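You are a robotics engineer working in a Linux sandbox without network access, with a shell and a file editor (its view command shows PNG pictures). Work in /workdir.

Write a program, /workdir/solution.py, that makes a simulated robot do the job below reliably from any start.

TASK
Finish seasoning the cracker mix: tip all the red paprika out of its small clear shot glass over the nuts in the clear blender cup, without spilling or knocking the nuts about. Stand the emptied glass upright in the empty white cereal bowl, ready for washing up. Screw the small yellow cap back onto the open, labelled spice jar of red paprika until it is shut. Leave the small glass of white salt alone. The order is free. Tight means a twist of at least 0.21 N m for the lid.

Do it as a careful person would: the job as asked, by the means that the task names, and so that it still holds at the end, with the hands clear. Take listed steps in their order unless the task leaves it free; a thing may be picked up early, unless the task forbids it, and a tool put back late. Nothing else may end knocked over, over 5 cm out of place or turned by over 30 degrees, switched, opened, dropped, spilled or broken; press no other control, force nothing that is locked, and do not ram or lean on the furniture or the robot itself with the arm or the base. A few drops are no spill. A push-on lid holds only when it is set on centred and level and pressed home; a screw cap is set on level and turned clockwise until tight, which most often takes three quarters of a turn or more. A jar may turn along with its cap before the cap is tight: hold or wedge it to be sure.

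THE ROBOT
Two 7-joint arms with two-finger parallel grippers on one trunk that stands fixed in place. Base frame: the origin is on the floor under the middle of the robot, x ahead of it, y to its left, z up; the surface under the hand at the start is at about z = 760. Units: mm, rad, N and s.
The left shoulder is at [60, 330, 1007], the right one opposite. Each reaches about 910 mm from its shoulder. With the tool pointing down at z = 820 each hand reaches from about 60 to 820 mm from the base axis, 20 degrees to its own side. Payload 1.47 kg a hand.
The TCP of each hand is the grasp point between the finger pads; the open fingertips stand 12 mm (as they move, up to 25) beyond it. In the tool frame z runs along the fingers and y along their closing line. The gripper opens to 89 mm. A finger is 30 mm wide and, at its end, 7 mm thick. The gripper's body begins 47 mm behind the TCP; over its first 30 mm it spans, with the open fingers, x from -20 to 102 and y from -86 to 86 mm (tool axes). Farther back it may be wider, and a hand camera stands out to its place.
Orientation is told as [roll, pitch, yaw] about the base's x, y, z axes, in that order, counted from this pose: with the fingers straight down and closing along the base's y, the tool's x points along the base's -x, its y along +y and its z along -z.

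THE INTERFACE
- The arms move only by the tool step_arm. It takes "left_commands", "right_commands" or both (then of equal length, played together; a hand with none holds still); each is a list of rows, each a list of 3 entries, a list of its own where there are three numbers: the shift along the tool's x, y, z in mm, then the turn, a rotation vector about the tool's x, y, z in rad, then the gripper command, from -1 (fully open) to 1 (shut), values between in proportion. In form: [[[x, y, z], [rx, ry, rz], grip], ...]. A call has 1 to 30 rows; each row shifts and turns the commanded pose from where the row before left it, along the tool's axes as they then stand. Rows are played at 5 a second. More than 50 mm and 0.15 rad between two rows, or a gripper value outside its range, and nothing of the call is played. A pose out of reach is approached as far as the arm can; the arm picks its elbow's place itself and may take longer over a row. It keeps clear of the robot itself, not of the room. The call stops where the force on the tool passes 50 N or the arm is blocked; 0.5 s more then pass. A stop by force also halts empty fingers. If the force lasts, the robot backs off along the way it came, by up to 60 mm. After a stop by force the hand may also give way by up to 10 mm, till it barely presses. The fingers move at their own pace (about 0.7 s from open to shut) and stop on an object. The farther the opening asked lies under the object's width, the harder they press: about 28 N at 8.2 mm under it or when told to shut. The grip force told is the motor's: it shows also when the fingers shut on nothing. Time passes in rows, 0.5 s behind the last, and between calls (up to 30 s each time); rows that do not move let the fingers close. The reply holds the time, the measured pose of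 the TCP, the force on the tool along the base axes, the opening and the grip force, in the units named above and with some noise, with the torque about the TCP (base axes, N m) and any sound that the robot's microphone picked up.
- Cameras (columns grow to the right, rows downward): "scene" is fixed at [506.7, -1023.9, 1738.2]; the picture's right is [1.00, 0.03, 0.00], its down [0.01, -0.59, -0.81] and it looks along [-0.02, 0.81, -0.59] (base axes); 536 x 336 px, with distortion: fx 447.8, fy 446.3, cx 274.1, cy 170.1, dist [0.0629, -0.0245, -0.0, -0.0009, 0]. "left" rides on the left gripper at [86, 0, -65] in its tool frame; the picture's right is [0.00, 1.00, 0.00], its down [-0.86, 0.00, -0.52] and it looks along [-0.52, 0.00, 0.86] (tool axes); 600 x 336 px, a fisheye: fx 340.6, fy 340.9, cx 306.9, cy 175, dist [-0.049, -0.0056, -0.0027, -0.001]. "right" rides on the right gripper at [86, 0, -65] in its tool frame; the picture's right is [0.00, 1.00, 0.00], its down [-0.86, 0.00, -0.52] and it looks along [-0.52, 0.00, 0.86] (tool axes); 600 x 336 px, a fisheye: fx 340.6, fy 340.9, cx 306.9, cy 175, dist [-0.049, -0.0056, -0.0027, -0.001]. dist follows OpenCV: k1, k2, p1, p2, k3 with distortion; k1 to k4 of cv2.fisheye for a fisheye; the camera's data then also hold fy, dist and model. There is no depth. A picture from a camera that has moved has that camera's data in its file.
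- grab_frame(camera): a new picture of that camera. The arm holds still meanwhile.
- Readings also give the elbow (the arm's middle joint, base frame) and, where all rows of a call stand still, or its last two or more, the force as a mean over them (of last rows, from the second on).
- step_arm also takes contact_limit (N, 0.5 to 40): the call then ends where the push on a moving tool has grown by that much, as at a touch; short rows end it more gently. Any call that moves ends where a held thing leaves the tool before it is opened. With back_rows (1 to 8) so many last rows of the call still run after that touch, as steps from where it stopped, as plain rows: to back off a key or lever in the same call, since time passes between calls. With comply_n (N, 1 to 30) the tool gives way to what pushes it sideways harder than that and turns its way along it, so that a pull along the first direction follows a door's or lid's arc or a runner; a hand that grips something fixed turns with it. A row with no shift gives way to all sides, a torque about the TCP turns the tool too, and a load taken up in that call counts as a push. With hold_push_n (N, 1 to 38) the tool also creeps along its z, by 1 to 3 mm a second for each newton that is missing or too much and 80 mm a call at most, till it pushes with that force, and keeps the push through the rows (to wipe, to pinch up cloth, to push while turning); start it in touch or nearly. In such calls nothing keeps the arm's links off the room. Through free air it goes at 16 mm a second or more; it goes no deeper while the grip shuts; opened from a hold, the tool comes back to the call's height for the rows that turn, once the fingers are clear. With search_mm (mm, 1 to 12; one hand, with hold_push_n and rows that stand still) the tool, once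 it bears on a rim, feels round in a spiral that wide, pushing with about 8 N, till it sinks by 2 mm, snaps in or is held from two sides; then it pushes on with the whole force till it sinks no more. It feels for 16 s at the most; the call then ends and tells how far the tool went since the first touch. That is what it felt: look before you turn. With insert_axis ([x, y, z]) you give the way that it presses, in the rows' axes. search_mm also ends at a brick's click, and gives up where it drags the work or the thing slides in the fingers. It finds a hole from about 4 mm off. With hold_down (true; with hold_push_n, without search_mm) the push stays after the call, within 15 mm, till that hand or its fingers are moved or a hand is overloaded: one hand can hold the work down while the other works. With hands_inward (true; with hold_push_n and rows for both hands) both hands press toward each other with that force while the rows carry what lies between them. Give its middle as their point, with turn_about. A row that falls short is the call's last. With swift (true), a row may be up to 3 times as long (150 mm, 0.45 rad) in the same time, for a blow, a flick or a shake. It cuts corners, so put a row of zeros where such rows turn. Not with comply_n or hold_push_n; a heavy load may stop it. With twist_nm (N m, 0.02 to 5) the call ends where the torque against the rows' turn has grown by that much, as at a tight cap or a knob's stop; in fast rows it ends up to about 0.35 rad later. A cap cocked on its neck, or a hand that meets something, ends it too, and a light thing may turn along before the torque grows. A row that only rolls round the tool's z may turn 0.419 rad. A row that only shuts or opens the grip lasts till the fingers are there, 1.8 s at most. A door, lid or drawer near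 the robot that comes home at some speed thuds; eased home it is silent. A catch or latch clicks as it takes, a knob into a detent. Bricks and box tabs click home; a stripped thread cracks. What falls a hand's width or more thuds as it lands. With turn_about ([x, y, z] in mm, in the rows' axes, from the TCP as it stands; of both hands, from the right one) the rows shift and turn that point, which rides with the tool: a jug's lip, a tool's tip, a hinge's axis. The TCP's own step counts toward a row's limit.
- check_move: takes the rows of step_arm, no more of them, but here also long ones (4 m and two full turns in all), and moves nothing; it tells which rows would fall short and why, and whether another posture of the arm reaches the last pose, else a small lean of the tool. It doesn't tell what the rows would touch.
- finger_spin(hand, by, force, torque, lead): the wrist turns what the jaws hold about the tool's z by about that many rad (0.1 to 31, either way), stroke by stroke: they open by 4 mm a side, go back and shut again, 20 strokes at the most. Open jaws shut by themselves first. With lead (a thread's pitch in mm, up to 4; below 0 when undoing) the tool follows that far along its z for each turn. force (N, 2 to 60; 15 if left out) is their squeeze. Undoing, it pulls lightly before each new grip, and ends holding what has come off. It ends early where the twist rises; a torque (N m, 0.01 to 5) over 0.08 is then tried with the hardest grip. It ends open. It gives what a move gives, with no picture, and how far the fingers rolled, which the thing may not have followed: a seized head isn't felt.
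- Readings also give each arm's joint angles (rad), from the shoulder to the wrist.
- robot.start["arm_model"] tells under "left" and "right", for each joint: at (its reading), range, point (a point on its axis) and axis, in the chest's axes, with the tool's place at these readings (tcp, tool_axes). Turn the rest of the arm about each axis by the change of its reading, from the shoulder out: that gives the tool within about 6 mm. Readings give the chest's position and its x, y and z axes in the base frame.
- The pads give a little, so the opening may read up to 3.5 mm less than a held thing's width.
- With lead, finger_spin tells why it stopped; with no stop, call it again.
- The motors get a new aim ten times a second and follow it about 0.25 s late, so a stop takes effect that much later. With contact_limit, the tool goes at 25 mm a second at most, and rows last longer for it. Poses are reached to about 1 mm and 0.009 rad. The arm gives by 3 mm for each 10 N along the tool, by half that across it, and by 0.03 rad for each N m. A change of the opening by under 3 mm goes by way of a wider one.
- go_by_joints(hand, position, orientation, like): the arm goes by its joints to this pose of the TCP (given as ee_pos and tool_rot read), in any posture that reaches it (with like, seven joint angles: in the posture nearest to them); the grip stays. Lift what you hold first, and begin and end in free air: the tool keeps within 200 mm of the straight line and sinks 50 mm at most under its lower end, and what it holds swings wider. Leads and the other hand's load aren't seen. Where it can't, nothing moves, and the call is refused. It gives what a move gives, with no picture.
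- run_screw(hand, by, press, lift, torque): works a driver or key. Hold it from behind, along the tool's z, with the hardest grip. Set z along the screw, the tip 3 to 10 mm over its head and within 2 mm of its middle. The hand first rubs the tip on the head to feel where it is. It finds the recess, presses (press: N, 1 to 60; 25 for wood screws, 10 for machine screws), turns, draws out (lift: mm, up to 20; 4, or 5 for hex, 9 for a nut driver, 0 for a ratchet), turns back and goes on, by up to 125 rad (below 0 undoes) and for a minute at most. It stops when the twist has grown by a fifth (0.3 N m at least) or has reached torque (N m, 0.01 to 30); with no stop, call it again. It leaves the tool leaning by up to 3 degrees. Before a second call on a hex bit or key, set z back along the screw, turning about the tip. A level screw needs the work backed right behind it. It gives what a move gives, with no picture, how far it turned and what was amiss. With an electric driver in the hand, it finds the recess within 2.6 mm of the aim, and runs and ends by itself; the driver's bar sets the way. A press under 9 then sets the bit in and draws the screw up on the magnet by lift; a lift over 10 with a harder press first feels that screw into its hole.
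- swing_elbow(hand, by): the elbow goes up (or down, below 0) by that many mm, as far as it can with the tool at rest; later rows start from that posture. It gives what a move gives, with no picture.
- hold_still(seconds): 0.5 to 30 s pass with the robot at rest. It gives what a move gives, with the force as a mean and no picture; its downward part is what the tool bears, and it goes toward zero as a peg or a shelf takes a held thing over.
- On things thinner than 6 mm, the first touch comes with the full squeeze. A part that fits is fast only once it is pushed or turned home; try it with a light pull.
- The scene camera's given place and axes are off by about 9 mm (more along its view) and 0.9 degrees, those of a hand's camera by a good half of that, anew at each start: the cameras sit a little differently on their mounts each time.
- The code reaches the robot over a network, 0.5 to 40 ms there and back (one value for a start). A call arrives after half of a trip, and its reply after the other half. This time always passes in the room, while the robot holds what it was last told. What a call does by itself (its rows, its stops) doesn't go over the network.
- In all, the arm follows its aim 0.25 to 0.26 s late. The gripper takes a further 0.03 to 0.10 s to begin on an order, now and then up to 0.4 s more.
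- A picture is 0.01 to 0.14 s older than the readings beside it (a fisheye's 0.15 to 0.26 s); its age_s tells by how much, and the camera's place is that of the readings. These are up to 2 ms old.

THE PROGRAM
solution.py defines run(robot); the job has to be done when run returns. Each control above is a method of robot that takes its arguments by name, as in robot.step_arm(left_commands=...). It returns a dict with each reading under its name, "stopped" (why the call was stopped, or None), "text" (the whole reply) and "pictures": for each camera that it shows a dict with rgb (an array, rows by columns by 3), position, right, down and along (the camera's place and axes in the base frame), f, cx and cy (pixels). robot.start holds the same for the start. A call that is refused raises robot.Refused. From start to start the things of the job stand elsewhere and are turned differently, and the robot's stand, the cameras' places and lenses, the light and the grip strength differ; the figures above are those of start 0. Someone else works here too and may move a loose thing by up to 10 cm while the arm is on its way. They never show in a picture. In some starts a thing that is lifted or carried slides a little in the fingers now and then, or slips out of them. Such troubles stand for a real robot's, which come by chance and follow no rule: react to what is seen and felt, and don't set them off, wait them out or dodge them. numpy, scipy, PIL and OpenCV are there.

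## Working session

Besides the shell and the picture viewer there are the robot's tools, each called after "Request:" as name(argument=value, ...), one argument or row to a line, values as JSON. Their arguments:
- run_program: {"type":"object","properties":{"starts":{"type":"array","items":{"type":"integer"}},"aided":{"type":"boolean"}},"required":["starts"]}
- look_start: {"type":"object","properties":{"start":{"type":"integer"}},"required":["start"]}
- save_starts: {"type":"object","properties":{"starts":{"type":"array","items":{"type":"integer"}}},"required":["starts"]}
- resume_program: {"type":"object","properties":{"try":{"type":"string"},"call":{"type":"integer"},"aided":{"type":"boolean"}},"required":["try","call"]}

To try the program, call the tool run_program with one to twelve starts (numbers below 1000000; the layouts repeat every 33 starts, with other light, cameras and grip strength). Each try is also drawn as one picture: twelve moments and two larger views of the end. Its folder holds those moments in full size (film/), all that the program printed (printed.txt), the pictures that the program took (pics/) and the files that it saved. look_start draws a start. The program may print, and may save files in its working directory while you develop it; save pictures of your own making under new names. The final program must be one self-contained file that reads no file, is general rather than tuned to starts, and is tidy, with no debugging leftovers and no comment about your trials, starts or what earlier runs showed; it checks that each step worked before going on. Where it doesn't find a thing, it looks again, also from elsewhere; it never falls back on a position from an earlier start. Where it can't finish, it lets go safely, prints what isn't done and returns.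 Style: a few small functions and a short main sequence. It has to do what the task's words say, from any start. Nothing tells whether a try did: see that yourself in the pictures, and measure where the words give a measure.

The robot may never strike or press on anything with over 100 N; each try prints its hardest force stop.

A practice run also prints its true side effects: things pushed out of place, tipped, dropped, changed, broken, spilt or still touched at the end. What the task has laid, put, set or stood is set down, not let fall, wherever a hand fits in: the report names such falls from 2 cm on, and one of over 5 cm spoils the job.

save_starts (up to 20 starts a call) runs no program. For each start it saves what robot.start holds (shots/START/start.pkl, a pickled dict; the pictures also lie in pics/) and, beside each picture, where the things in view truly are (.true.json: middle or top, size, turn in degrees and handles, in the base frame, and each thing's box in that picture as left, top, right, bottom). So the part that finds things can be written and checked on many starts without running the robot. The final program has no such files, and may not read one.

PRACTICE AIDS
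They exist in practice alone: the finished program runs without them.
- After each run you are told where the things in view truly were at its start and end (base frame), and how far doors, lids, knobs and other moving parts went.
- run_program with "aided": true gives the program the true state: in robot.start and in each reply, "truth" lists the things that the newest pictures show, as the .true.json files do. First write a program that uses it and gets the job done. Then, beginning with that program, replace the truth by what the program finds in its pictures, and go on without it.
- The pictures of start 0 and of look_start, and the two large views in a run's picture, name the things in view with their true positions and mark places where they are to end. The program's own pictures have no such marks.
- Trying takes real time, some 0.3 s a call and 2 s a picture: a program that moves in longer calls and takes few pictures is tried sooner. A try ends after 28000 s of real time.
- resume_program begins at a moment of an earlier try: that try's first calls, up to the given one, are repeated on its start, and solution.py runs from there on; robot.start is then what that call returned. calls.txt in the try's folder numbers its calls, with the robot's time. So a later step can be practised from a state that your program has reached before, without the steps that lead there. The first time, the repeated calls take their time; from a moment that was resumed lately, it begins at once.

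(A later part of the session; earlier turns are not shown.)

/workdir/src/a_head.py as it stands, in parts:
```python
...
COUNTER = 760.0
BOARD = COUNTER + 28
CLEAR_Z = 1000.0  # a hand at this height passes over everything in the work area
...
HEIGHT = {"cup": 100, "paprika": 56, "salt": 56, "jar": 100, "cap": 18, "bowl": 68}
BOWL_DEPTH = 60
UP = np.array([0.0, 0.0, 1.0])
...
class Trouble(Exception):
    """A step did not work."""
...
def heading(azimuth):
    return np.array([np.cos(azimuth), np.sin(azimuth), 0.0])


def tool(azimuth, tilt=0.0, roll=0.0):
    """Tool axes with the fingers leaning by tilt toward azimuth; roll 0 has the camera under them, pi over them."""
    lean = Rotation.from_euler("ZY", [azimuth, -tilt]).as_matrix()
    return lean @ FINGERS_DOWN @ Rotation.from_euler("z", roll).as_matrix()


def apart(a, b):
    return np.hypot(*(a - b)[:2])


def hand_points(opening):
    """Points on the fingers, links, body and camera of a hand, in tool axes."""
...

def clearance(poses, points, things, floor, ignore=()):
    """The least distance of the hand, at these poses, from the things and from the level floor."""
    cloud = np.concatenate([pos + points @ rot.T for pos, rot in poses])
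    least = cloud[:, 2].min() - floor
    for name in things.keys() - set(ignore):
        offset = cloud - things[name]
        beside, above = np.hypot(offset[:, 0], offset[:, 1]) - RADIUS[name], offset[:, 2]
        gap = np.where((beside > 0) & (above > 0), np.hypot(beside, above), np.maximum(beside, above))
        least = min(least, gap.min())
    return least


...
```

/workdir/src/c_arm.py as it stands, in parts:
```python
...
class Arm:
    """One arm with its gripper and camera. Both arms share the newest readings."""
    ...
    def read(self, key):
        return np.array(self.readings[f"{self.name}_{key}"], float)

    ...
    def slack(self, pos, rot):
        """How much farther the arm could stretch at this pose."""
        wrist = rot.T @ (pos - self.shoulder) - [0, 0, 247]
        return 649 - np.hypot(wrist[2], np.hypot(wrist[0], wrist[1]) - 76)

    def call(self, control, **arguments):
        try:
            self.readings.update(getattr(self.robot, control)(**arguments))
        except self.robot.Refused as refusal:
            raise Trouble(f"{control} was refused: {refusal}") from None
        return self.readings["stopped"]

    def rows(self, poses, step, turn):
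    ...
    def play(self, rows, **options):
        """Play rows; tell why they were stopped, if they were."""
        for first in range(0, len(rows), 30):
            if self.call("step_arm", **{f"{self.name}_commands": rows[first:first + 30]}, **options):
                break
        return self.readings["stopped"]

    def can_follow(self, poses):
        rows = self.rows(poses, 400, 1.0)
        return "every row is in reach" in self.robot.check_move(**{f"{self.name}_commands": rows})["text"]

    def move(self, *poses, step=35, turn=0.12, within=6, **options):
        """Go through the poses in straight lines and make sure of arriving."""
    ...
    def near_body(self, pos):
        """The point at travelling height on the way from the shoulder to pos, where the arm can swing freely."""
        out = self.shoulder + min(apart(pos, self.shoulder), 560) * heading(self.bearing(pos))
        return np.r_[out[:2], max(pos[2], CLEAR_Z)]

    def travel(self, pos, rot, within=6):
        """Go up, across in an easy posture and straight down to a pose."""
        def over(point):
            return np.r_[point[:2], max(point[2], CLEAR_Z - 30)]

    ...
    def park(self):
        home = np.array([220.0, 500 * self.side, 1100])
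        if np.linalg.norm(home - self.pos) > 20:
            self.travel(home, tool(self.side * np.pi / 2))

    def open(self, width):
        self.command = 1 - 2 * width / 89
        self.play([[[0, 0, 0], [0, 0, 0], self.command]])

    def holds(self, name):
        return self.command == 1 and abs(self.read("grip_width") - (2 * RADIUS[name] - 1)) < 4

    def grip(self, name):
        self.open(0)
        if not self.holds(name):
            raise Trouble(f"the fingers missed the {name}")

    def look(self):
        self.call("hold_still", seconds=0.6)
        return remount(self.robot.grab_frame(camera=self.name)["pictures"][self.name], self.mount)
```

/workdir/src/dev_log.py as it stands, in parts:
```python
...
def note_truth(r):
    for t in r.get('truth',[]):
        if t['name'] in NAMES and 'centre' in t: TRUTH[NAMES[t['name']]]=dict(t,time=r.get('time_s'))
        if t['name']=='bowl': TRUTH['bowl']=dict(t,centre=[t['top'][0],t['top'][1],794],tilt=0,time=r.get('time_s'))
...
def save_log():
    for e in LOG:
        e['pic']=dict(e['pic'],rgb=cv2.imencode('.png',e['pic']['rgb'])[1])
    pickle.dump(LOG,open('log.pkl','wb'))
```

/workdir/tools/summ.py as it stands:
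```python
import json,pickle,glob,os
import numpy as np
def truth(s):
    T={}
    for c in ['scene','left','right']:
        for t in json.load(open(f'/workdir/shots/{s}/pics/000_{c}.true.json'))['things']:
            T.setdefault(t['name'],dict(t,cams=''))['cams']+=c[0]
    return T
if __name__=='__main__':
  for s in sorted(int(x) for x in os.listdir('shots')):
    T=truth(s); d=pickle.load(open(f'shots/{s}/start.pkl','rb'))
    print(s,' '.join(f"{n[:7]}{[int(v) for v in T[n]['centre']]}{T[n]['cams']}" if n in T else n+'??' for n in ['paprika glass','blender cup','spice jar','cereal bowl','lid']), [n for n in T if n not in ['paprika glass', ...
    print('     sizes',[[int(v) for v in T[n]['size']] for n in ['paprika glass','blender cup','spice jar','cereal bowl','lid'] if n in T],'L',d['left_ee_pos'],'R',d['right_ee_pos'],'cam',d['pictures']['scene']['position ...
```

View /workdir/view/a.png

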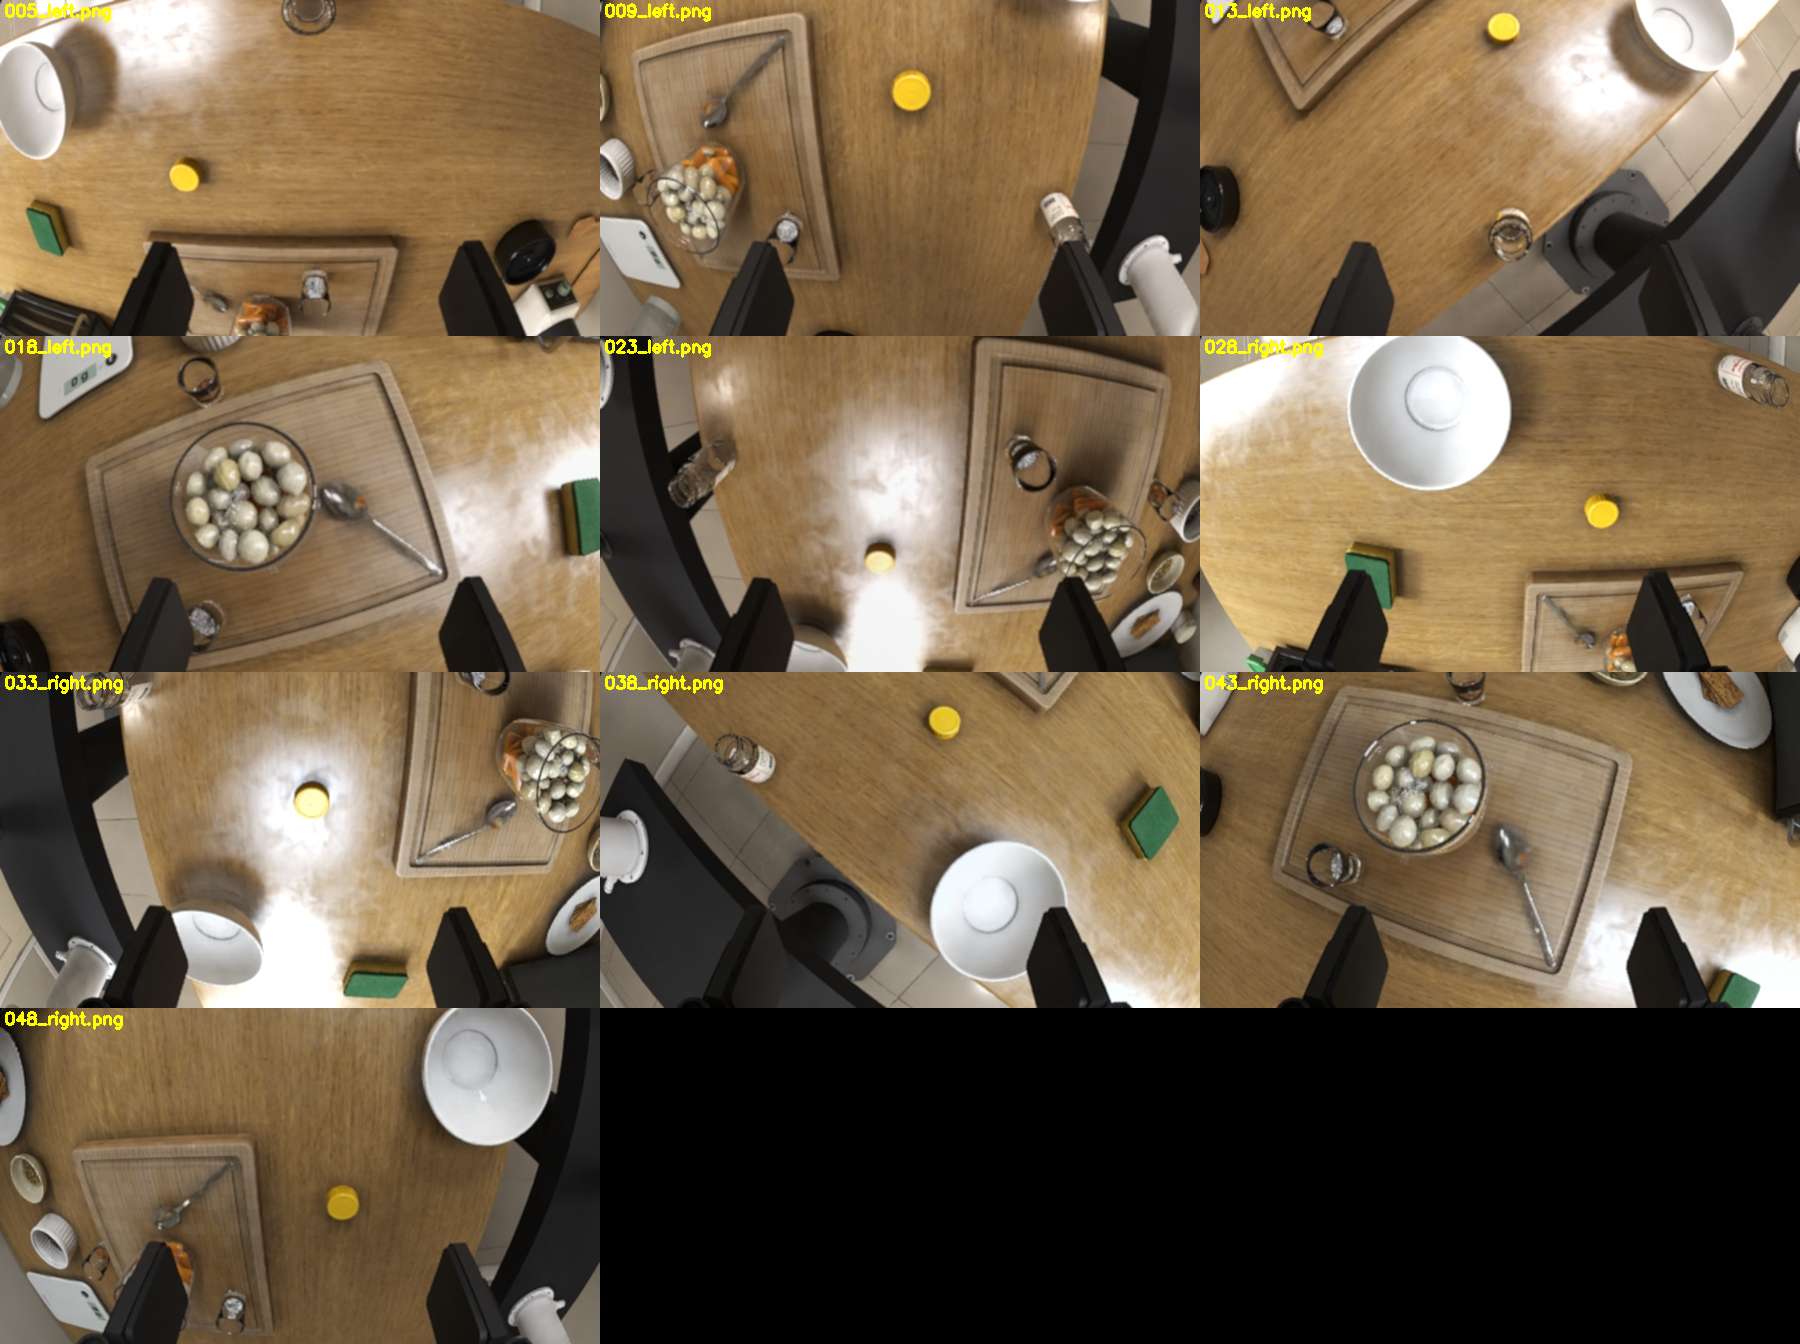

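```bash
cd /workdir && python3 - <<'E'
import re
s=open('src/c_arm.py').read()
s=s.replace('''        """How much farther the arm could stretch at this pose."""
        wrist = rot.T @ (pos - self.shoulder) - [0, 0, 247]
        return 649 - np.hypot(wrist[2], np.hypot(wrist[0], wrist[1]) - 76)
''','''        """How far the pose is from having the arm stretched out, or folded against the trunk."""
        wrist = pos - 247 * rot[:, 2] - self.shoulder
        x, y, z = rot.T @ wrist
        return min(649 - np.hypot(z, np.hypot(x, y) - 76), np.hypot(*wrist[:2]) - 170, wrist[0] - 80)
''')
open('src/c_arm.py','w').write(s)
s=open('src/a_head.py').read()
s=s.replace('''def clearance(poses, points, things, floor, ignore=()):
    """The least distance of the hand, at these poses, from the things and from the level floor."""
    cloud = np.concatenate([pos + points @ rot.T for pos, rot in poses])
    least = cloud[:, 2].min() - floor
''','''def clearance(poses, points, things, floor, ignore=()):
    """The least distance of the hand from the things at these poses; negative if it would dip under the floor."""
    cloud = np.concatenate([pos + points @ rot.T for pos, rot in poses])
    least = np.inf if cloud[:, 2].min() > floor else -np.inf
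''')
s=s.replace('''def tool(''','''def wrap(angle):
    return (angle + np.pi) % (2 * np.pi) - np.pi


def level(pos, z):
    return np.r_[pos[:2], z]


def tool(''')
open('src/a_head.py','w').write(s)
E
cat > src/e_survey.py <<'E'
def survey(arm):
    """Pictures of the whole work area from several sides."""
    s, pictures = arm.side, []
    for x, y, z, rot in ((480, 115, 1080, tool(0)),
                         (420, -20, 1100, tool(s * np.pi / 2)),
                         (330, 120, 1100, tool(-s * 0.7, 0.55, np.pi)),
                         (720, 65, 1040, tool(-s * 0.2, 0.7, np.pi)),
                         (620, 195, 1040, tool(-s * np.pi / 2))):
        arm.travel(np.array([x, 55.0 + s * y, z]), rot)
        pictures.append(arm.look())
    arm.park()
    return pictures


E
cat > src/f_glass.py <<'E'
# ---------------------------------------------------------------- the paprika glass

def plan_glass_grip(arms, things):
    """The hand, lean and heading that reach the glass's rim with the most room; then the grip and the pose over it."""
    points, options = hand_points(57), []
    grips = ((45, -6, 2), (50, -2, 5), (55, 2, 7), (60, 4, 7))  # lean in degrees, TCP over the rim, TCP short of the axis
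    for arm, (lean, over, short), azimuth in itertools.product(arms, grips, np.radians(np.arange(-90, 91, 3))):
        rot = tool(azimuth, np.radians(lean), np.pi)
        pos = things["paprika"] + over * UP - short * heading(azimuth)
        hover = pos - 45 * rot[:, 2] + 25 * UP
        slack = arm.slack(pos, rot)
        if slack > -1:
            gap = clearance([(pos, rot), (hover, rot)], points, things, BOARD + 1, ignore=["paprika"])
            score = min(slack + 5, gap, 25) - 0.2 * (lean - 45) - 2 * abs(azimuth - arm.bearing(pos))
            options += [(score, arm, pos, hover, rot)] if gap > 1 else []
    if not options:
        raise Trouble("no hand can get at the paprika glass")
    return max(options, key=lambda option: option[0])[1:]


def pick_glass(arms, things):
    """Grip the glass by its rim and lift it. Tells the arm, and the rim's middle and the glass's axis in tool axes."""
    arm, pos, hover, rot = plan_glass_grip(arms, things)
    planned = things["paprika"]
    arm.open(57)
    arm.travel(hover + 90 * UP, rot)
    sight(arm, "paprika", things)
    arm.move((hover + things["paprika"] - planned, rot), step=25, within=1)
    sight(arm, "paprika", things)
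    arm.move((pos + things["paprika"] - planned, rot), step=10, within=1, contact_limit=8)
    arm.grip("paprika")
    rim, axis = arm.rot.T @ (things["paprika"] - arm.pos), arm.rot.T @ UP
    arm.lift("paprika", 975)
    return arm, rim, axis


def plan_pour(arm, rim, axis, things):
    """The ways to the cup and over it; the hand spins so that the glass tips toward the wrist, between the fingers."""
    cup, lean = things["cup"], np.arctan2(axis[0], -axis[2])
    lip = rim + 19 * np.array([np.cos(lean), 0, np.sin(lean)])
    bearing = arm.bearing(cup)
    stage = level(arm.near_body(cup - 150 * heading(bearing)), 985)
    for azimuth in bearing + arm.side * np.radians([35, -35, 50, -50, 20, -20, 70, -70]):
        tipping = []
        for angle, over in ((75, 60), (85, 25), (95, 13), (105, 12), (120, 12), (135, 14)):
            rot = tool(azimuth, np.radians(angle) - lean)
            tipping.append((cup + over * UP + 10 * heading(azimuth) - rot @ lip, rot))
        coming = [(stage, tool(bearing, 0, np.pi)), (stage, tool(azimuth))] + tipping[:2]
        if clearance(tipping, hand_points(40), things, BOARD + 18) > 4 and arm.can_follow(coming + tipping[2:]):
            return coming, tipping[2:]
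    raise Trouble("the glass cannot be tipped over the cup")


def pour(arm, rim, axis, things):
    cup, lean = things["cup"], np.arctan2(axis[0], -axis[2])
    bearing = arm.bearing(cup)
    arm.move((level(cup - 140 * heading(bearing), 990), tool(bearing, lean, np.pi)), step=25, turn=0.1)
    sight(arm, "cup", things)
    coming, tipping = plan_pour(arm, rim, axis, things)
    arm.move(*coming[:2], step=25)
    arm.look()
    arm.move(*coming[2:], step=20, turn=0.06, within=2)
    arm.look()
    arm.move(*tipping, step=6, turn=0.025)
    arm.call("hold_still", seconds=1.5)
    arm.look()
    arm.move(*tipping[-2::-1], *coming[:0:-1], step=20, turn=0.08)
    arm.look()
    arm.move(coming[0], step=25)


def stand_in_bowl(arm, rim, axis, things):
    lean = min(np.arctan2(axis[0], -axis[2]), np.radians(56))
    points, options = hand_points(57), []
    for azimuth in np.radians(np.arange(-120, 121, 10)):
        rot = tool(azimuth, lean, np.pi)
        offset = (HEIGHT["paprika"] - BOWL_DEPTH) * UP - rot @ rim
        pos = things["bowl"] + offset
        view = level(pos - 100 * heading(azimuth), CLEAR_Z)
        room = min(clearance([(pos, rot)], points, things, BOARD, ignore=["bowl", "paprika"]),
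                   arm.slack(pos, rot), arm.slack(view, rot) + 50, 50)
        options.append((room - 5 * abs(azimuth - arm.bearing(pos)), offset, view, rot))
    _, offset, view, rot = max(options, key=lambda option: option[0])
    arm.travel(view, rot)
    sight(arm, "bowl", things)
    arm.move((things["bowl"] + offset + 90 * UP, rot), step=25)
    sight(arm, "bowl", things)
    arm.set_down(things["bowl"] + offset, 57)
    things["paprika"] = things["bowl"] + (HEIGHT["paprika"] - BOWL_DEPTH) * UP
    arm.move((arm.pos + 100 * UP, rot), step=15)
    arm.look()
    arm.park()


E
cat > src/g_cap.py <<'E'
# ---------------------------------------------------------------- the cap and the jar

def holding_poses(jar, azimuth):
    """The holding hand over, before and round the jar, nearly level and low enough to leave room for the other."""
    rot = tool(azimuth, np.radians(80), np.pi)
    pos = jar - 46 * UP - 12 * heading(azimuth)
    before = pos - 60 * heading(azimuth)
    return [(before + 120 * UP, rot), (before, rot), (pos, rot)]


def stroke(capper, jar, azimuth):
    """First and last heading of a clockwise stroke that keeps clear of the holding hand and of the wrist's limit."""
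    limit = wrap(capper.bearing(jar) + np.pi - azimuth)
    if limit > 0:
        return azimuth + min(0.5, limit - 0.25), azimuth - 0.5
    return azimuth + 0.5, azimuth + max(-0.5, limit + 0.25)


def plan_jar_hold(arms, things):
    """Which hand holds the jar, which turns the cap, and the heading of the holding hand."""
    jar, points, options = things["jar"], hand_points(65), []
    for (holder, capper), slant in itertools.product((arms, arms[::-1]), np.radians(np.arange(20, 111, 5))):
        azimuth = -holder.side * slant
        poses = holding_poses(jar, azimuth)
        first, last = stroke(capper, jar, azimuth)
        room = min(clearance(poses[1:], points, things, COUNTER, ignore=["jar", "cap"]), holder.slack(*poses[2]),
                   holder.slack(*poses[1]) + 20, capper.slack(level(jar, 985), tool(0)), 40)
        options += [(room + 30 * (first - last) - 5 * abs(slant - 1.2), holder, capper, azimuth)] if room > 3 else []
    if not options:
        raise Trouble("the hands cannot get at the jar together")
    return max(options, key=lambda option: option[0])[1:]


def pick_cap(arm, things):
    points, bearing = hand_points(62), arm.bearing(things["cap"])
    over = 8 * UP

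    def room(azimuth):
        pose = things["cap"] + over, tool(azimuth, 0, np.pi)
        return min(clearance([pose], points, things, COUNTER, ignore=["cap"]), 40) - 3 * abs(azimuth - bearing)

    rot = tool(max(bearing + np.radians(np.arange(-150, 151, 10)), key=room), 0, np.pi)
    arm.open(62)
    arm.travel(things["cap"] + 160 * UP, rot)
    sight(arm, "cap", things)
    arm.move((things["cap"] + 60 * UP, rot), step=25, within=1)
    sight(arm, "cap", things)
    arm.move((things["cap"] + over, rot), step=15, within=1, contact_limit=8)
    arm.grip("cap")
    arm.lift("cap", 930)
    arm.look()


def hold_jar(arm, azimuth, things):
    arm.open(65)
    arm.travel(*holding_poses(things["jar"], azimuth)[0])
    sight(arm, "jar", things)
    arm.move(holding_poses(things["jar"], azimuth)[1], step=25, within=1)
    arm.look()
    arm.move(holding_poses(things["jar"], azimuth)[2], step=15, within=1, contact_limit=8)
    arm.grip("jar")
    arm.look()


def screw_cap(capper, holder, azimuth, things):
    first, last = stroke(capper, things["jar"], azimuth)
    rot = tool(first, 0, np.pi)
    capper.move((capper.pos, tool(capper.bearing(capper.pos), 0, np.pi)), (level(things["jar"], 985), rot), step=25, within=1)
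    sight(capper, "jar", things)
    capper.move((things["jar"] + 40 * UP, rot), step=20, within=0.7)
    holder.look()
    if not capper.play(capper.rows([(things["jar"] + 5 * UP, rot)], 1.5, 0.1), contact_limit=4):
        raise Trouble("the cap did not meet the jar")
    print("touch", capper.pos - things["jar"])
    holder.look()
    count = int((first - last) / 0.07) + 1
    for number in range(int(14 / (first - last))):
        stopped = capper.play([[[0, 0, 0], [0, 0, (first - last) / count], 1]] * count, hold_push_n=5, twist_nm=0.28)
        print(number, stopped, (capper.pos - things["jar"]).round(1), capper.read("torque"), holder.read("torque"), capper.read("force"), TRUTH['cap']['centre'],TRUTH['cap']['tilt'])
        if stopped:
            break
        capper.open(50)
        capper.move((things["jar"] + 12 * UP, rot), turn=0.14, within=1.5)
        capper.grip("cap")
    capper.call("hold_still", seconds=1)
    print("tight", capper.read("torque"), holder.read("torque"))
    capper.open(60)
    capper.move((level(things["jar"], 985), capper.rot), step=20)
    holder.look()
    capper.look()
    capper.park()
    holder.open(65)
    holder.move(*holding_poses(things["jar"], azimuth)[1::-1], step=20)
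    holder.look()
    holder.park()


def close_jar(arms, things):
    holder, capper, azimuth = plan_jar_hold(arms, things)
    print("holder", holder.name, np.degrees(azimuth).round(), np.degrees(stroke(capper, things["jar"], azimuth)).round())
    pick_cap(capper, things)
    waiting = np.array([380, things["jar"][1] + 260 * capper.side, CLEAR_Z - 15])
    capper.move((waiting, tool(capper.bearing(waiting), 0, np.pi)), step=25)
    hold_jar(holder, azimuth, things)
    screw_cap(capper, holder, azimuth, things)


E
python3 - <<'E'
s=open('/workdir/src/c_arm.py').read()
s=s.replace('''    def look(self):''','''    def lift(self, name, z):
        self.move((level(self.pos, z), self.rot), step=15)
        if not self.holds(name):
            raise Trouble(f"the {name} slipped out of the fingers")

    def set_down(self, pos, width):
        """Lower what the hand holds toward pos until it stands, and let go."""
        rot = self.rot
        self.move((pos + 22 * UP, rot), step=20, within=1)
        if not self.play(self.rows([(pos - 8 * UP, rot)], 1.5, 0.1), contact_limit=3):
            raise Trouble("there was nothing to set it on")
        print("set down", (self.pos - pos).round(1))
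        self.open(width)

    def look(self):''')
s=s.replace('''        return np.r_[out[:2], max(pos[2], CLEAR_Z)]''','''        return level(out, max(pos[2], CLEAR_Z))''')
s=s.replace('''return np.r_[point[:2], max(point[2], CLEAR_Z - 30)]''','''return level(point, max(point[2], CLEAR_Z - 30))''')
open('/workdir/src/c_arm.py','w').write(s)
E
cat > exp/e9.py <<'E'
def true_top(n):
    c=np.array(TRUTH[n]['centre'],float); return c+HEIGHT[n]/2*UP
def sight(arm,name,things):
    arm.look(); new=true_top(name); d=apart(new,things[name]); things[name]=new
    if d>8: raise Trouble(f'MOVED {name} by {d:.0f}')
def run(robot):
    import traceback
    note_truth(robot.start)
    rd=dict(robot.start); arms=[Arm(robot,n,rd) for n in('left','right')]
    last={}
    _n=globals()['note_truth']
    def watch(r):
        _n(r)
        for k,v in TRUTH.items():
            held=any(a.command==1 and np.linalg.norm(a.pos-v['centre'])<70 for a in arms)
            if k in last and not held and not last[k][1] and np.linalg.norm(np.array(v['centre'])-last[k][0])>4:
                print('!! jump',k,last[k][0],v['centre'],'t',last[k][2],v['time'],[a.pos.round() for a in arms])
            last[k]=(np.array(v['centre']),held,v['time'])
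    globals()['note_truth']=watch
    def glass(arms,things):
        arm,rim,axis=pick_glass(arms,things); print('glass',arm.name,np.degrees(np.arctan2(axis[0],-axis[2])).round(),rim.round(1),arm.read('grip_width'),arm.read('finger_force'))
        pour(arm,rim,axis,things); print('in hand',(arm.rot.T@(np.array(TRUTH['paprika']['centre'])-arm.pos)+28*axis-rim).round(1))
        stand_in_bowl(arm,rim,axis,things)
    try:
        arms[1].park()
        for a in arms: survey(a)
        for step in (glass,close_jar):
            for i in range(2):
                things={n:true_top(n) for n in TRUTH}
                try: step(arms,things); break
                except Trouble as t:
                    print('TROUBLE',t,rd['time_s'],[f.name+':'+str(f.lineno) for f in traceback.extract_tb(t.__traceback__)][1:],[l[:200] for l in rd['text'].split('\n') if not l.startswith(('left_','right_','chest','time_s'))])
                    print([(a.pos,a.read('joint angles')) for a in arms])
                    if 'MOVED' not in str(t) or any(a.command==1 for a in arms): return
    finally:
        save_log()
E
cat > tools/mk.sh <<'E'
#!/bin/bash
cd /workdir; cat src/a_head.py src/b_cam.py src/c_arm.py src/e_survey.py src/f_glass.py src/g_cap.py src/dev_log.py "$1" > solution.py
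E
tools/mk.sh exp/e9.py
cat > tools/plans.py <<'E'
import sys; sys.path[:0]=['/workdir','/workdir/tools']
import solution as S, pickle, numpy as np, time
from summ import truth
class R: pass
for s in range(33):
    r=R(); r.start=pickle.load(open(f'shots/{s}/start.pkl','rb')); T=truth(s)
    arms=[S.Arm(r,n,r.start) for n in('left','right')]
    B=np.array(T['blender cup']['centre'])
    th=dict(cup=B+[0,0,50],salt=B+[-79,75,6],cap=B+[-228,-81,-60],paprika=np.array(T['paprika glass']['centre'])+[0,0,28],jar=np.array(T['spice jar']['centre'])+[0,0,50],bowl=np.array(T['bowl']['top'])+[0,0,60])
    t=time.time()
    try:
        a,pos,hov,rot=S.plan_glass_grip(arms,th)
        o=f"{a.name:5} az {np.degrees(np.arctan2(rot[1,2],rot[0,2])):4.0f} lean {np.degrees(np.arccos(-rot[2,2])):.0f} slack {a.slack(pos,rot):4.0f} gap {S.clearance([(pos,rot),(hov,rot)],S.hand_points(57),th,789,['paprika']):3.0f}"
    except S.Trouble as e: o=str(e)
    try:
        h,c,az=S.plan_jar_hold(arms,th); P=S.holding_poses(th['jar'],az); f,l=S.stroke(c,th['jar'],az)
        o+=f" | jar {th['jar'][:2]} {h.name:5} az {np.degrees(az):4.0f} stroke {f-l:.2f} slack {h.slack(*P[2]):.0f} {h.slack(*P[1]):.0f} {c.slack(S.level(th['jar'],985),S.tool(0)):.0f} gap {S.clearance(P[1:],S.hand_points(65),th,760,['jar','cap']):.0f}"
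    except S.Trouble as e: o+=' | '+str(e)+str(th['jar'])
    print(s,o,round(time.time()-t,1))
E
python3 tools/plans.py
```

```text
0 left  az  -54 lean 60 slack    2 gap   2 | jar [333. 167.] right az   65 stroke 1.00 slack 85 60 148 gap 63 0.2
1 left  az  -90 lean 60 slack   94 gap  24 | jar [495. 187.] right az   30 stroke 1.00 slack 134 82 206 gap 43 0.4
2 left  az  -75 lean 50 slack   40 gap   7 | jar [315. 142.] right az   70 stroke 1.00 slack 88 59 147 gap 158 0.4
3 left  az  -90 lean 55 slack   95 gap  15 | jar [300.  71.] right az   80 stroke 1.00 slack 76 36 160 gap 51 0.5
4 left  az  -60 lean 45 slack   31 gap  29 | jar [487. 257.] right az   70 stroke 1.00 slack 167 223 227 gap 87 0.2
5 right az   33 lean 45 slack  113 gap  26 | jar [300. 328.] right az   70 stroke 1.00 slack 73 52 70 gap 252 0.4
6 left  az  -63 lean 55 slack   18 gap  20 | jar [409. 233.] right az   55 stroke 1.00 slack 123 88 192 gap 63 0.2
7 right az   51 lean 45 slack  147 gap  28 | jar [421.  73.] left  az  -70 stroke 1.00 slack 104 86 133 gap 75 0.5
8 right az   24 lean 60 slack   13 gap  20 | jar [466. 330.] right az   70 stroke 1.00 slack 119 176 236 gap 160 0.1
9 right az   87 lean 50 slack   25 gap  25 | jar [306. -19.] left  az  -80 stroke 1.00 slack 54 25 166 gap 109 0.4
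10 left  az  -90 lean 55 slack   39 gap  17 | jar [361. -20.] left  az  -70 stroke 1.00 slack 70 30 221 gap 136 0.4
11 left  az  -27 lean 45 slack  205 gap  27 | jar [257. 224.] right az   75 stroke 1.00 slack 51 35 54 gap 102 0.3
12 right az   69 lean 55 slack   16 gap  21 | jar [452. 139.] left  az  -70 stroke 1.00 slack 139 133 68 gap 55 0.4
13 right az   66 lean 45 slack  122 gap  25 | jar [362. 190.] left  az  -70 stroke 1.00 slack 67 79 78 gap 158 0.4
14 right az   21 lean 45 slack  107 gap  26 | jar [286.  -2.] left  az  -85 stroke 0.94 slack 48 29 146 gap 100 0.4
15 left  az  -60 lean 45 slack  144 gap  25 | jar [414. 186.] left  az  -70 stroke 1.00 slack 113 119 55 gap 143 0.5
16 right az   21 lean 60 slack   11 gap  17 | jar [459. 268.] right az   70 stroke 1.00 slack 174 211 234 gap 145 0.1
17 left  az  -51 lean 45 slack  115 gap  26 | jar [415. 250.] right az   70 stroke 1.00 slack 188 167 194 gap 177 0.3
18 right az   36 lean 45 slack   41 gap  26 | jar [325. 258.] right az   70 stroke 1.00 slack 98 77 105 gap 73 0.3
19 right az   42 lean 45 slack  118 gap  28 | jar [311.  39.] left  az  -80 stroke 1.00 slack 40 27 171 gap 212 0.4
20 right az   21 lean 55 slack   43 gap  32 | jar [281. 117.] left  az  -90 stroke 0.71 slack 55 74 141 gap 149 0.3
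21 right az   48 lean 45 slack   97 gap  26 | jar [396. 114.] left  az  -70 stroke 1.00 slack 80 72 118 gap 147 0.4
22 right az   21 lean 45 slack   90 gap  37 | jar [321. 356.] right az   70 stroke 1.00 slack 94 73 92 gap 130 0.3
23 left  az  -87 lean 55 slack   14 gap  17 | jar [379. 285.] right az   70 stroke 1.00 slack 152 131 152 gap 206 0.3
24 left  az  -90 lean 55 slack   46 gap  26 | jar [410.  52.] left  az  -70 stroke 1.00 slack 95 73 153 gap 121 0.4
25 left  az  -84 lean 55 slack   10 gap  15 | jar [238.  59.] left  az -100 stroke 0.51 slack 53 66 98 gap 209 0.4
26 left  az  -81 lean 55 slack   27 gap  25 | jar [334.  43.] left  az  -75 stroke 1.00 slack 42 23 194 gap 154 0.3
27 right az   36 lean 55 slack   29 gap  28 | jar [382. 221.] left  az  -70 stroke 1.00 slack 99 114 43 gap 181 0.3
28 left  az  -15 lean 45 slack  156 gap  25 | jar [430. 126.] left  az  -70 stroke 1.00 slack 115 108 91 gap 116 0.3
29 right az   33 lean 45 slack  104 gap  25 | jar [342.   6.] left  az  -75 stroke 1.00 slack 59 31 202 gap 96 0.4
30 right az   24 lean 45 slack   93 gap  26 | jar [342. -54.] left  az  -70 stroke 1.00 slack 72 25 202 gap 120 0.4
31 left  az  -51 lean 45 slack   95 gap  27 | jar [399. 318.] right az   70 stroke 1.00 slack 159 151 169 gap 172 0.4
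32 right az   54 lean 45 slack   77 gap  27 | jar [371.  81.] left  az  -70 stroke 1.00 slack 54 38 155 gap 175 0.4
```

Request:
run_program(
  starts=[0,25,3,7],
  aided=true,
)

```text
start 0: the program ran to its end; ended at 264 s after 168 calls; force stops 0; side effects: none; picture: runs/012_start0/film.png
truly, at the start (base frame, mm): paprika glass middle [894.0, 123.0, 788.0], turned -108.0 degrees; blender cup middle [748.0, 101.0, 838.0], turned -90.0 degrees; bowl top [387.0, -163.0, 768.0], turned -133.0 degrees; spice jar middle [333.0, 167.0, 810.0], turned -51.0 degrees; cereal bowl middle [387.0, -163.0, 794.0], turned -133.0 degrees; lid middle [520.0, 20.0, 769.0], turned -90.0 degrees
truly, at the end (base frame, mm): paprika glass middle [396.0, -166.0, 796.0], turned -112.0 degrees; blender cup middle [748.0, 101.0, 838.0], turned -90.0 degrees; bowl top [390.0, -163.0, 768.0], turned -136.0 degrees; spice jar middle [333.0, 167.0, 810.0], turned -52.0 degrees; lid middle [333.0, 167.0, 855.0], turned 141.0 degrees
truly, parts that move: blender beater turns from 0 (shut) to 360 (open) degrees: -0 at the start, -0 to -0 on the way, -0 at the end
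glass left 60.0 [-0.6 -0.2  8.2] 40.5 27.4
in hand [ 1.9 -1.3  1.5]
set down [ 0.2 -0.3  0.1]
holder right 65.0 [94. 36.]
touch [-0.2 -0.4 13.7]
0 None [ 0.2 -0.1 13.3] [-0.03  0.02 -0.01] [ 0.03  0.05 -0.04] [-1.  -0.6  2.8] [333.0, 167.0, 857.0] 0
1 None [ 0.6 -0.3 11.1] [0.05 0.11 0.06] [ 0.06  0.06 -0.08] [-2.2  1.3  4.2] [333.0, 167.0, 856.0] 0
2 None [ 0.5 -0.5 12.1] [-0.03  0.02  0.03] [ 0.06  0.04 -0.06] [-2.6  1.6  5.3] [333.0, 167.0, 856.0] 0
3 None [ 0.5 -0.1 10.9] [0.06 0.24 0.03] [ 0.04 -0.12 -0.04] [-2.4  1.2  3.8] [333.0, 167.0, 855.0] 0
4 stopped in row 9 (left hand): the torque grew by the amount asked; the commanded pose is now the measured one [ 0.4  0.1 11.7] [ 0.01  0.01 -0.09] [-0.01  0.06  0.07] [-0.5  0.4 -0.1] [333.0, 167.0, 855.0] 0
tight [ 0.01  0.03 -0.13] [0.04 0.02 0.09]

start 25: the program ran to its end; ended at 261 s after 174 calls; force stops 0; side effects: none; picture: runs/012_start25/film.png
truly, at the start (base frame, mm): paprika glass middle [793.0, 88.0, 788.0], turned 82.0 degrees; blender cup middle [648.0, 101.0, 838.0], turned -90.0 degrees; bowl top [278.0, -286.0, 768.0], turned -3.0 degrees; spice jar middle [238.0, 59.0, 810.0], turned -24.0 degrees; macadamia nut middle [618.0, 103.0, 867.0], turned 6.0 degrees; macadamia nut middle [624.0, 119.0, 865.0], turned 160.0 degrees; cereal bowl middle [278.0, -286.0, 794.0], turned -3.0 degrees; salt glass middle [569.0, 176.0, 816.0], turned -90.0 degrees; macadamia nut middle [636.0, 133.0, 861.0], turned 24.0 degrees; macadamia nut middle [641.0, 106.0, 860.0], turned 30.0 degrees; macadamia nut middle [638.0, 68.0, 862.0], turned 95.0 degrees; macadamia nut middle [653.0, 136.0, 864.0], turned 174.0 degrees; lid middle [420.0, 20.0, 769.0], turned -90.0 degrees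; macadamia nut middle [654.0, 64.0, 871.0], turned 177.0 degrees; macadamia nut middle [652.0, 84.0, 862.0], turned 25.0 degrees; macadamia nut middle [658.0, 117.0, 861.0], turned 39.0 degrees
truly, at the end (base frame, mm): paprika glass middle [278.0, -288.0, 796.0], turned 97.0 degrees; blender cup middle [648.0, 101.0, 838.0], turned -90.0 degrees; bowl top [278.0, -286.0, 768.0], turned -3.0 degrees; spice jar middle [238.0, 59.0, 810.0], turned -24.0 degrees; lid middle [238.0, 59.0, 855.0], turned -104.0 degrees; salt glass middle [569.0, 176.0, 816.0], turned -90.0 degrees; macadamia nut middle [618.0, 104.0, 866.0], turned 6.0 degrees; macadamia nut middle [624.0, 120.0, 865.0], turned 162.0 degrees; cereal bowl middle [278.0, -286.0, 794.0], turned -3.0 degrees; macadamia nut middle [636.0, 132.0, 860.0], turned 24.0 degrees; teaspoon middle [597.0, -4.0, 795.0], turned 36.0 degrees; macadamia nut middle [641.0, 106.0, 860.0], turned 29.0 degrees; macadamia nut middle [653.0, 136.0, 864.0], turned 174.0 degrees; bamboo chopping board middle [644.0, 109.0, 774.0], turned -90.0 degrees; macadamia nut middle [653.0, 83.0, 862.0], turned 31.0 degrees; macadamia nut middle [671.0, 107.0, 868.0], turned -2.0 degrees
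truly, parts that move: dehydrator heat dial turns from 0 (shut) to 300 (open) degrees: 0 at the start, 0 to 0 on the way, 0 at the end
glass left 55.0 [ 3.  -0.8  6.9] 40.9 27.8
in hand [ 0.7 -0.   0.1]
set down [-0.3 -0.5 -0.3]
holder left -100.0 [ -71. -100.]
touch [ 0.1 -0.4 13.2]
0 None [ 0.2 -0.2 12.9] [0.04 0.03 0.06] [-0.02  0.02 -0.04] [-1.7 -1.5  4.1] [238.0, 59.0, 857.0] 0
1 None [ 0.2  0.9 11.7] [ 0.02 -0.01  0.02] [-0.08 -0.06 -0.07] [ 0.  -1.4  4.1] [238.0, 59.0, 857.0] 0
2 None [ 0.7  0.4 12.2] [0.   0.02 0.04] [-0.11  0.02 -0.04] [-2.1 -2.4  5.5] [238.0, 59.0, 857.0] 0
3 None [ 0.1  0.8 11.7] [-0.12  0.13  0.02] [-0.03 -0.06 -0.02] [ 0.2 -1.6  6.5] [238.0, 59.0, 856.0] 0
4 None [ 0.  -0.7 11.4] [-0.02  0.05  0.07] [-0.04  0.08 -0.02] [-0.5 -1.7  5.2] [238.0, 59.0, 856.0] 0
5 None [ 0.4  0.5 11.2] [-0.04  0.02  0.02] [-0.02  0.06 -0.05] [-1.  -0.6  4.6] [238.0, 59.0, 856.0] 0
6 None [ 0.6  0.6 11.7] [-0.05  0.05  0.01] [-0.08  0.03  0.02] [-1.1 -1.6  4.4] [239.0, 59.0, 855.0] 0
7 None [ 0.6  0.5 12.1] [-0.07  0.01  0.  ] [-0.07  0.05 -0.04] [-1.1 -2.5  5.3] [239.0, 59.0, 855.0] 0
8 stopped in row 8 (right hand): the torque grew by the amount asked; the commanded pose is now the measured one [ 0.2  0.  11.9] [ 0.03  0.01 -0.03] [ 0.03 -0.02  0.01] [-0.5 -0.1 -0.2] [238.0, 59.0, 855.0] 0
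tight [ 0.02  0.   -0.03] [ 0.01 -0.04  0.04]
TROUBLE the left arm fell 76 mm short 260.7 ['close_jar:479', 'screw_cap:467', 'move:208'] ["left hand out of reach, approached as far as the arm can: row 7 (row 7: the arm would meet the robot's body; short by 7.0 mm and 0.0 rad)", "left joints allow a turn about the tool's z of: [0.0, -5.934]"]
[(array([249.8, 130.1, 858.5]), array([-1.25 ,  0.161,  1.094,  2.876,  1.171,  1.333, -2.908])), (array([ 220.3, -500.3, 1100.4]), array([-0.723, -0.824, -0.051,  2.321, -0.04 ,  1.641, -2.328]))]

start 3: the program ran to its end; ended at 80 s after 59 calls; force stops 0; side effects: paprika glass is still touched; paprika glass does not stay where it was left; picture: runs/012_start3/film.png
truly, at the start (base frame, mm): paprika glass middle [689.0, 152.0, 816.0], turned 9.0 degrees; blender cup middle [698.0, 51.0, 838.0], turned -90.0 degrees; bowl top [377.0, -360.0, 768.0], turned 19.0 degrees; spice jar middle [300.0, 71.0, 810.0], turned 60.0 degrees
truly, at the end (base frame, mm): paprika glass middle [582.0, 111.0, 961.0], turned 76.0 degrees; blender cup middle [698.0, 51.0, 838.0], turned -90.0 degrees; bowl top [377.0, -360.0, 768.0], turned 19.0 degrees; spice jar middle [300.0, 71.0, 810.0], turned 60.0 degrees; macadamia nut middle [674.0, 69.0, 865.0], turned 160.0 degrees; macadamia nut middle [668.0, 53.0, 867.0], turned 6.0 degrees; macadamia nut middle [686.0, 83.0, 861.0], turned 24.0 degrees; macadamia nut middle [670.0, 29.0, 861.0], turned 117.0 degrees; macadamia nut middle [703.0, 86.0, 864.0], turned 174.0 degrees; salt glass middle [619.0, 126.0, 816.0], turned -90.0 degrees; macadamia nut middle [691.0, 56.0, 860.0], turned 30.0 degrees; macadamia nut middle [692.0, 73.0, 854.0], turned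 9.0 degrees; macadamia nut middle [682.0, 39.0, 859.0], turned 166.0 degrees; macadamia nut middle [708.0, 67.0, 861.0], turned 39.0 degrees; macadamia nut middle [688.0, 18.0, 862.0], turned 95.0 degrees; macadamia nut middle [702.0, 34.0, 862.0], turned 25.0 degrees
glass left 55.0 [3.3 0.1 7.1] 40.3 22.1
TROUBLE the glass cannot be tipped over the cup 79.3 ['glass:528', 'pour:339', 'plan_pour:331'] []
[(array([567.4,  97.5, 988.2]), array([ 0.319,  0.04 ,  0.127,  2.061,  3.035, -0.08 , -3.03 ])), (array([ 220.3, -500. , 1100. ]), array([-0.719, -0.824, -0.052,  2.32 , -0.04 ,  1.644, -2.33 ]))]

start 7: the program ran to its end; ended at 115 s after 74 calls; force stops 0; side effects: paprika glass tipped; paprika glass is still touched; picture: runs/012_start7/film.png
truly, at the start (base frame, mm): paprika glass middle [717.0, -55.0, 816.0], turned 85.0 degrees; blender cup middle [648.0, 51.0, 838.0], turned -90.0 degrees; bowl top [393.0, -168.0, 768.0], turned 87.0 degrees; spice jar middle [421.0, 73.0, 810.0], turned -128.0 degrees
truly, at the end (base frame, mm): paprika glass middle [509.0, -36.0, 982.0], turned 66.0 degrees; blender cup middle [648.0, 51.0, 838.0], turned -90.0 degrees; bowl top [393.0, -168.0, 768.0], turned 87.0 degrees; spice jar middle [421.0, 73.0, 810.0], turned -128.0 degrees; macadamia nut middle [620.0, 29.0, 860.0], turned 117.0 degrees; macadamia nut middle [613.0, 42.0, 858.0], turned 13.0 degrees; macadamia nut middle [618.0, 54.0, 866.0], turned 6.0 degrees; macadamia nut middle [638.0, 18.0, 862.0], turned 99.0 degrees; macadamia nut middle [654.0, 14.0, 871.0], turned 179.0 degrees; macadamia nut middle [632.0, 38.0, 859.0], turned 165.0 degrees; macadamia nut middle [631.0, 24.0, 846.0], turned -126.0 degrees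; macadamia nut middle [619.0, 48.0, 848.0], turned 174.0 degrees; macadamia nut middle [624.0, 70.0, 865.0], turned 162.0 degrees; macadamia nut middle [653.0, 33.0, 862.0], turned 31.0 degrees; macadamia nut middle [641.0, 56.0, 860.0], turned 29.0 degrees; macadamia nut middle [674.0, 19.0, 870.0], turned 41.0 degrees
glass right 45.0 [ 4.7 -0.9 -3.8] 40.4 27.9
in hand [ 2.2 -0.8  1.2]
TROUBLE go_by_joints was refused: it found no way there; nothing moved 115.2 ['glass:529', 'stand_in_bowl:364', 'travel:224', 'call:493', 'call:171'] ["right joints allow a turn about the tool's z of: [3.142, -3.142]"]
[(array([ 220.9,  499.5, 1099.9]), array([-0.712, -0.824, -0.058,  2.321, -0.04 ,  1.642, -2.325])), (array([521.3, -29.7, 999.2]), array([ 0.616,  0.255, -0.042,  1.628,  0.007,  1.26 , -0.003]))]
```

```bash
cd /workdir; cut -c1-110 runs/012_start0/calls.txt | awk 'NR<=230' | sed -e 's/  */ /g' | cut -c1-60 | paste - - - | head -80
```

```text
1 2.7 s go_by_joints	2 4.2 s go_by_joints	3 5.3 s hold_still
4 5.3 s grab_frame	5 8.3 s go_by_joints	6 9.4 s hold_still
7 9.5 s grab_frame	8 11.4 s go_by_joints	9 12.5 s hold_still
10 12.6 s grab_frame	11 14.4 s go_by_joints	12 15.9 s step_arm
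13 17.0 s hold_still	14 17.1 s grab_frame	15 18.8 s step_arm
16 21.1 s go_by_joints	17 22.3 s hold_still	18 22.3 s grab_frame
19 27.6 s go_by_joints	20 29.9 s go_by_joints	21 31.0 s hold_still
22 31.1 s grab_frame	23 34.0 s go_by_joints	24 35.1 s hold_still
25 35.1 s grab_frame	26 37.2 s go_by_joints	27 38.4 s hold_still
28 38.4 s grab_frame	29 39.9 s go_by_joints	30 41.8 s step_arm
31 42.9 s hold_still	32 43.0 s grab_frame	33 44.7 s step_arm
34 46.9 s go_by_joints	35 47.8 s step_arm	36 49.0 s hold_still
37 49.0 s grab_frame	38 49.9 s step_arm	39 55.5 s go_by_joints
40 56.7 s step_arm	41 59.2 s go_by_joints	42 61.6 s step_arm
43 62.8 s hold_still	44 62.8 s grab_frame	45 64.1 s step_arm
46 64.9 s step_arm	47 65.6 s step_arm	48 66.8 s hold_still
49 66.8 s grab_frame	50 69.9 s step_arm	51 70.8 s step_arm
52 71.6 s step_arm	53 72.5 s step_arm	54 75.2 s step_arm
55 79.0 s step_arm	56 80.1 s hold_still	57 80.2 s grab_frame
58 80.2 s check_move	59 88.2 s step_arm	60 89.1 s step_arm
61 90.2 s hold_still	62 90.3 s grab_frame	63 94.0 s step_arm
64 95.1 s hold_still	65 95.2 s grab_frame	66 101.7 s step_arm
67 103.5 s step_arm	68 105.5 s hold_still	69 106.6 s hold_still
70 106.7 s grab_frame	71 112.6 s step_arm	72 113.7 s hold_still
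73 113.7 s grab_frame	74 118.7 s step_arm	75 119.6 s step_arm
76 123.1 s go_by_joints	77 124.2 s hold_still	78 124.2 s grab_frame
79 126.0 s step_arm	80 127.1 s hold_still	81 127.2 s grab_frame
82 128.5 s step_arm	83 132.6 s step_arm	84 133.6 s step_arm
85 135.5 s step_arm	86 136.7 s hold_still	87 136.7 s grab_frame
88 138.0 s step_arm	89 141.9 s go_by_joints	90 142.9 s step_arm
91 146.4 s go_by_joints	92 147.4 s step_arm	93 148.5 s hold_still
94 148.6 s grab_frame	95 149.9 s step_arm	96 150.7 s step_arm
97 151.4 s step_arm	98 152.5 s hold_still	99 152.6 s grab_frame
100 155.2 s step_arm	101 156.0 s step_arm	102 157.6 s step_arm
103 160.2 s step_arm	104 161.3 s hold_still	105 161.3 s grab_frame
106 165.5 s step_arm	107 166.7 s step_arm	108 172.8 s go_by_joints
109 174.0 s step_arm	110 175.1 s hold_still	111 175.1 s grab_frame
112 177.5 s step_arm	113 178.2 s step_arm	114 179.3 s hold_still
115 179.4 s grab_frame	116 183.1 s step_arm	117 183.8 s step_arm
118 184.6 s step_arm	119 186.4 s step_arm	120 187.6 s hold_still
121 187.6 s grab_frame	122 190.8 s step_arm	123 191.5 s step_arm
124 192.2 s step_arm	125 193.4 s hold_still	126 193.4 s grab_frame
127 195.0 s step_arm	128 195.7 s step_arm	129 196.8 s hold_still
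130 196.9 s grab_frame	131 201.2 s step_arm	132 202.3 s hold_still
133 202.4 s grab_frame	134 205.9 s step_arm	135 206.9 s step_arm
136 209.0 s step_arm	137 210.0 s step_arm	138 213.5 s step_arm
139 214.9 s step_arm	140 217.0 s step_arm	141 217.8 s step_arm
142 218.7 s step_arm	143 222.2 s step_arm	144 223.6 s step_arm
145 225.8 s step_arm	146 226.5 s step_arm	147 227.7 s step_arm
148 231.2 s step_arm	149 232.6 s step_arm	150 234.7 s step_arm
151 235.4 s step_arm	152 237.3 s step_arm	153 240.1 s step_arm
154 241.6 s hold_still	155 242.6 s step_arm	156 244.3 s step_arm
157 245.4 s hold_still	158 245.5 s grab_frame	159 246.6 s hold_still
160 246.6 s grab_frame	161 247.6 s step_arm	162 252.6 s go_by_joints
163 253.6 s step_arm	164 256.1 s step_arm	165 257.2 s hold_still
166 257.3 s grab_frame	167 258.4 s step_arm	168 264.2 s go_by_joints
```

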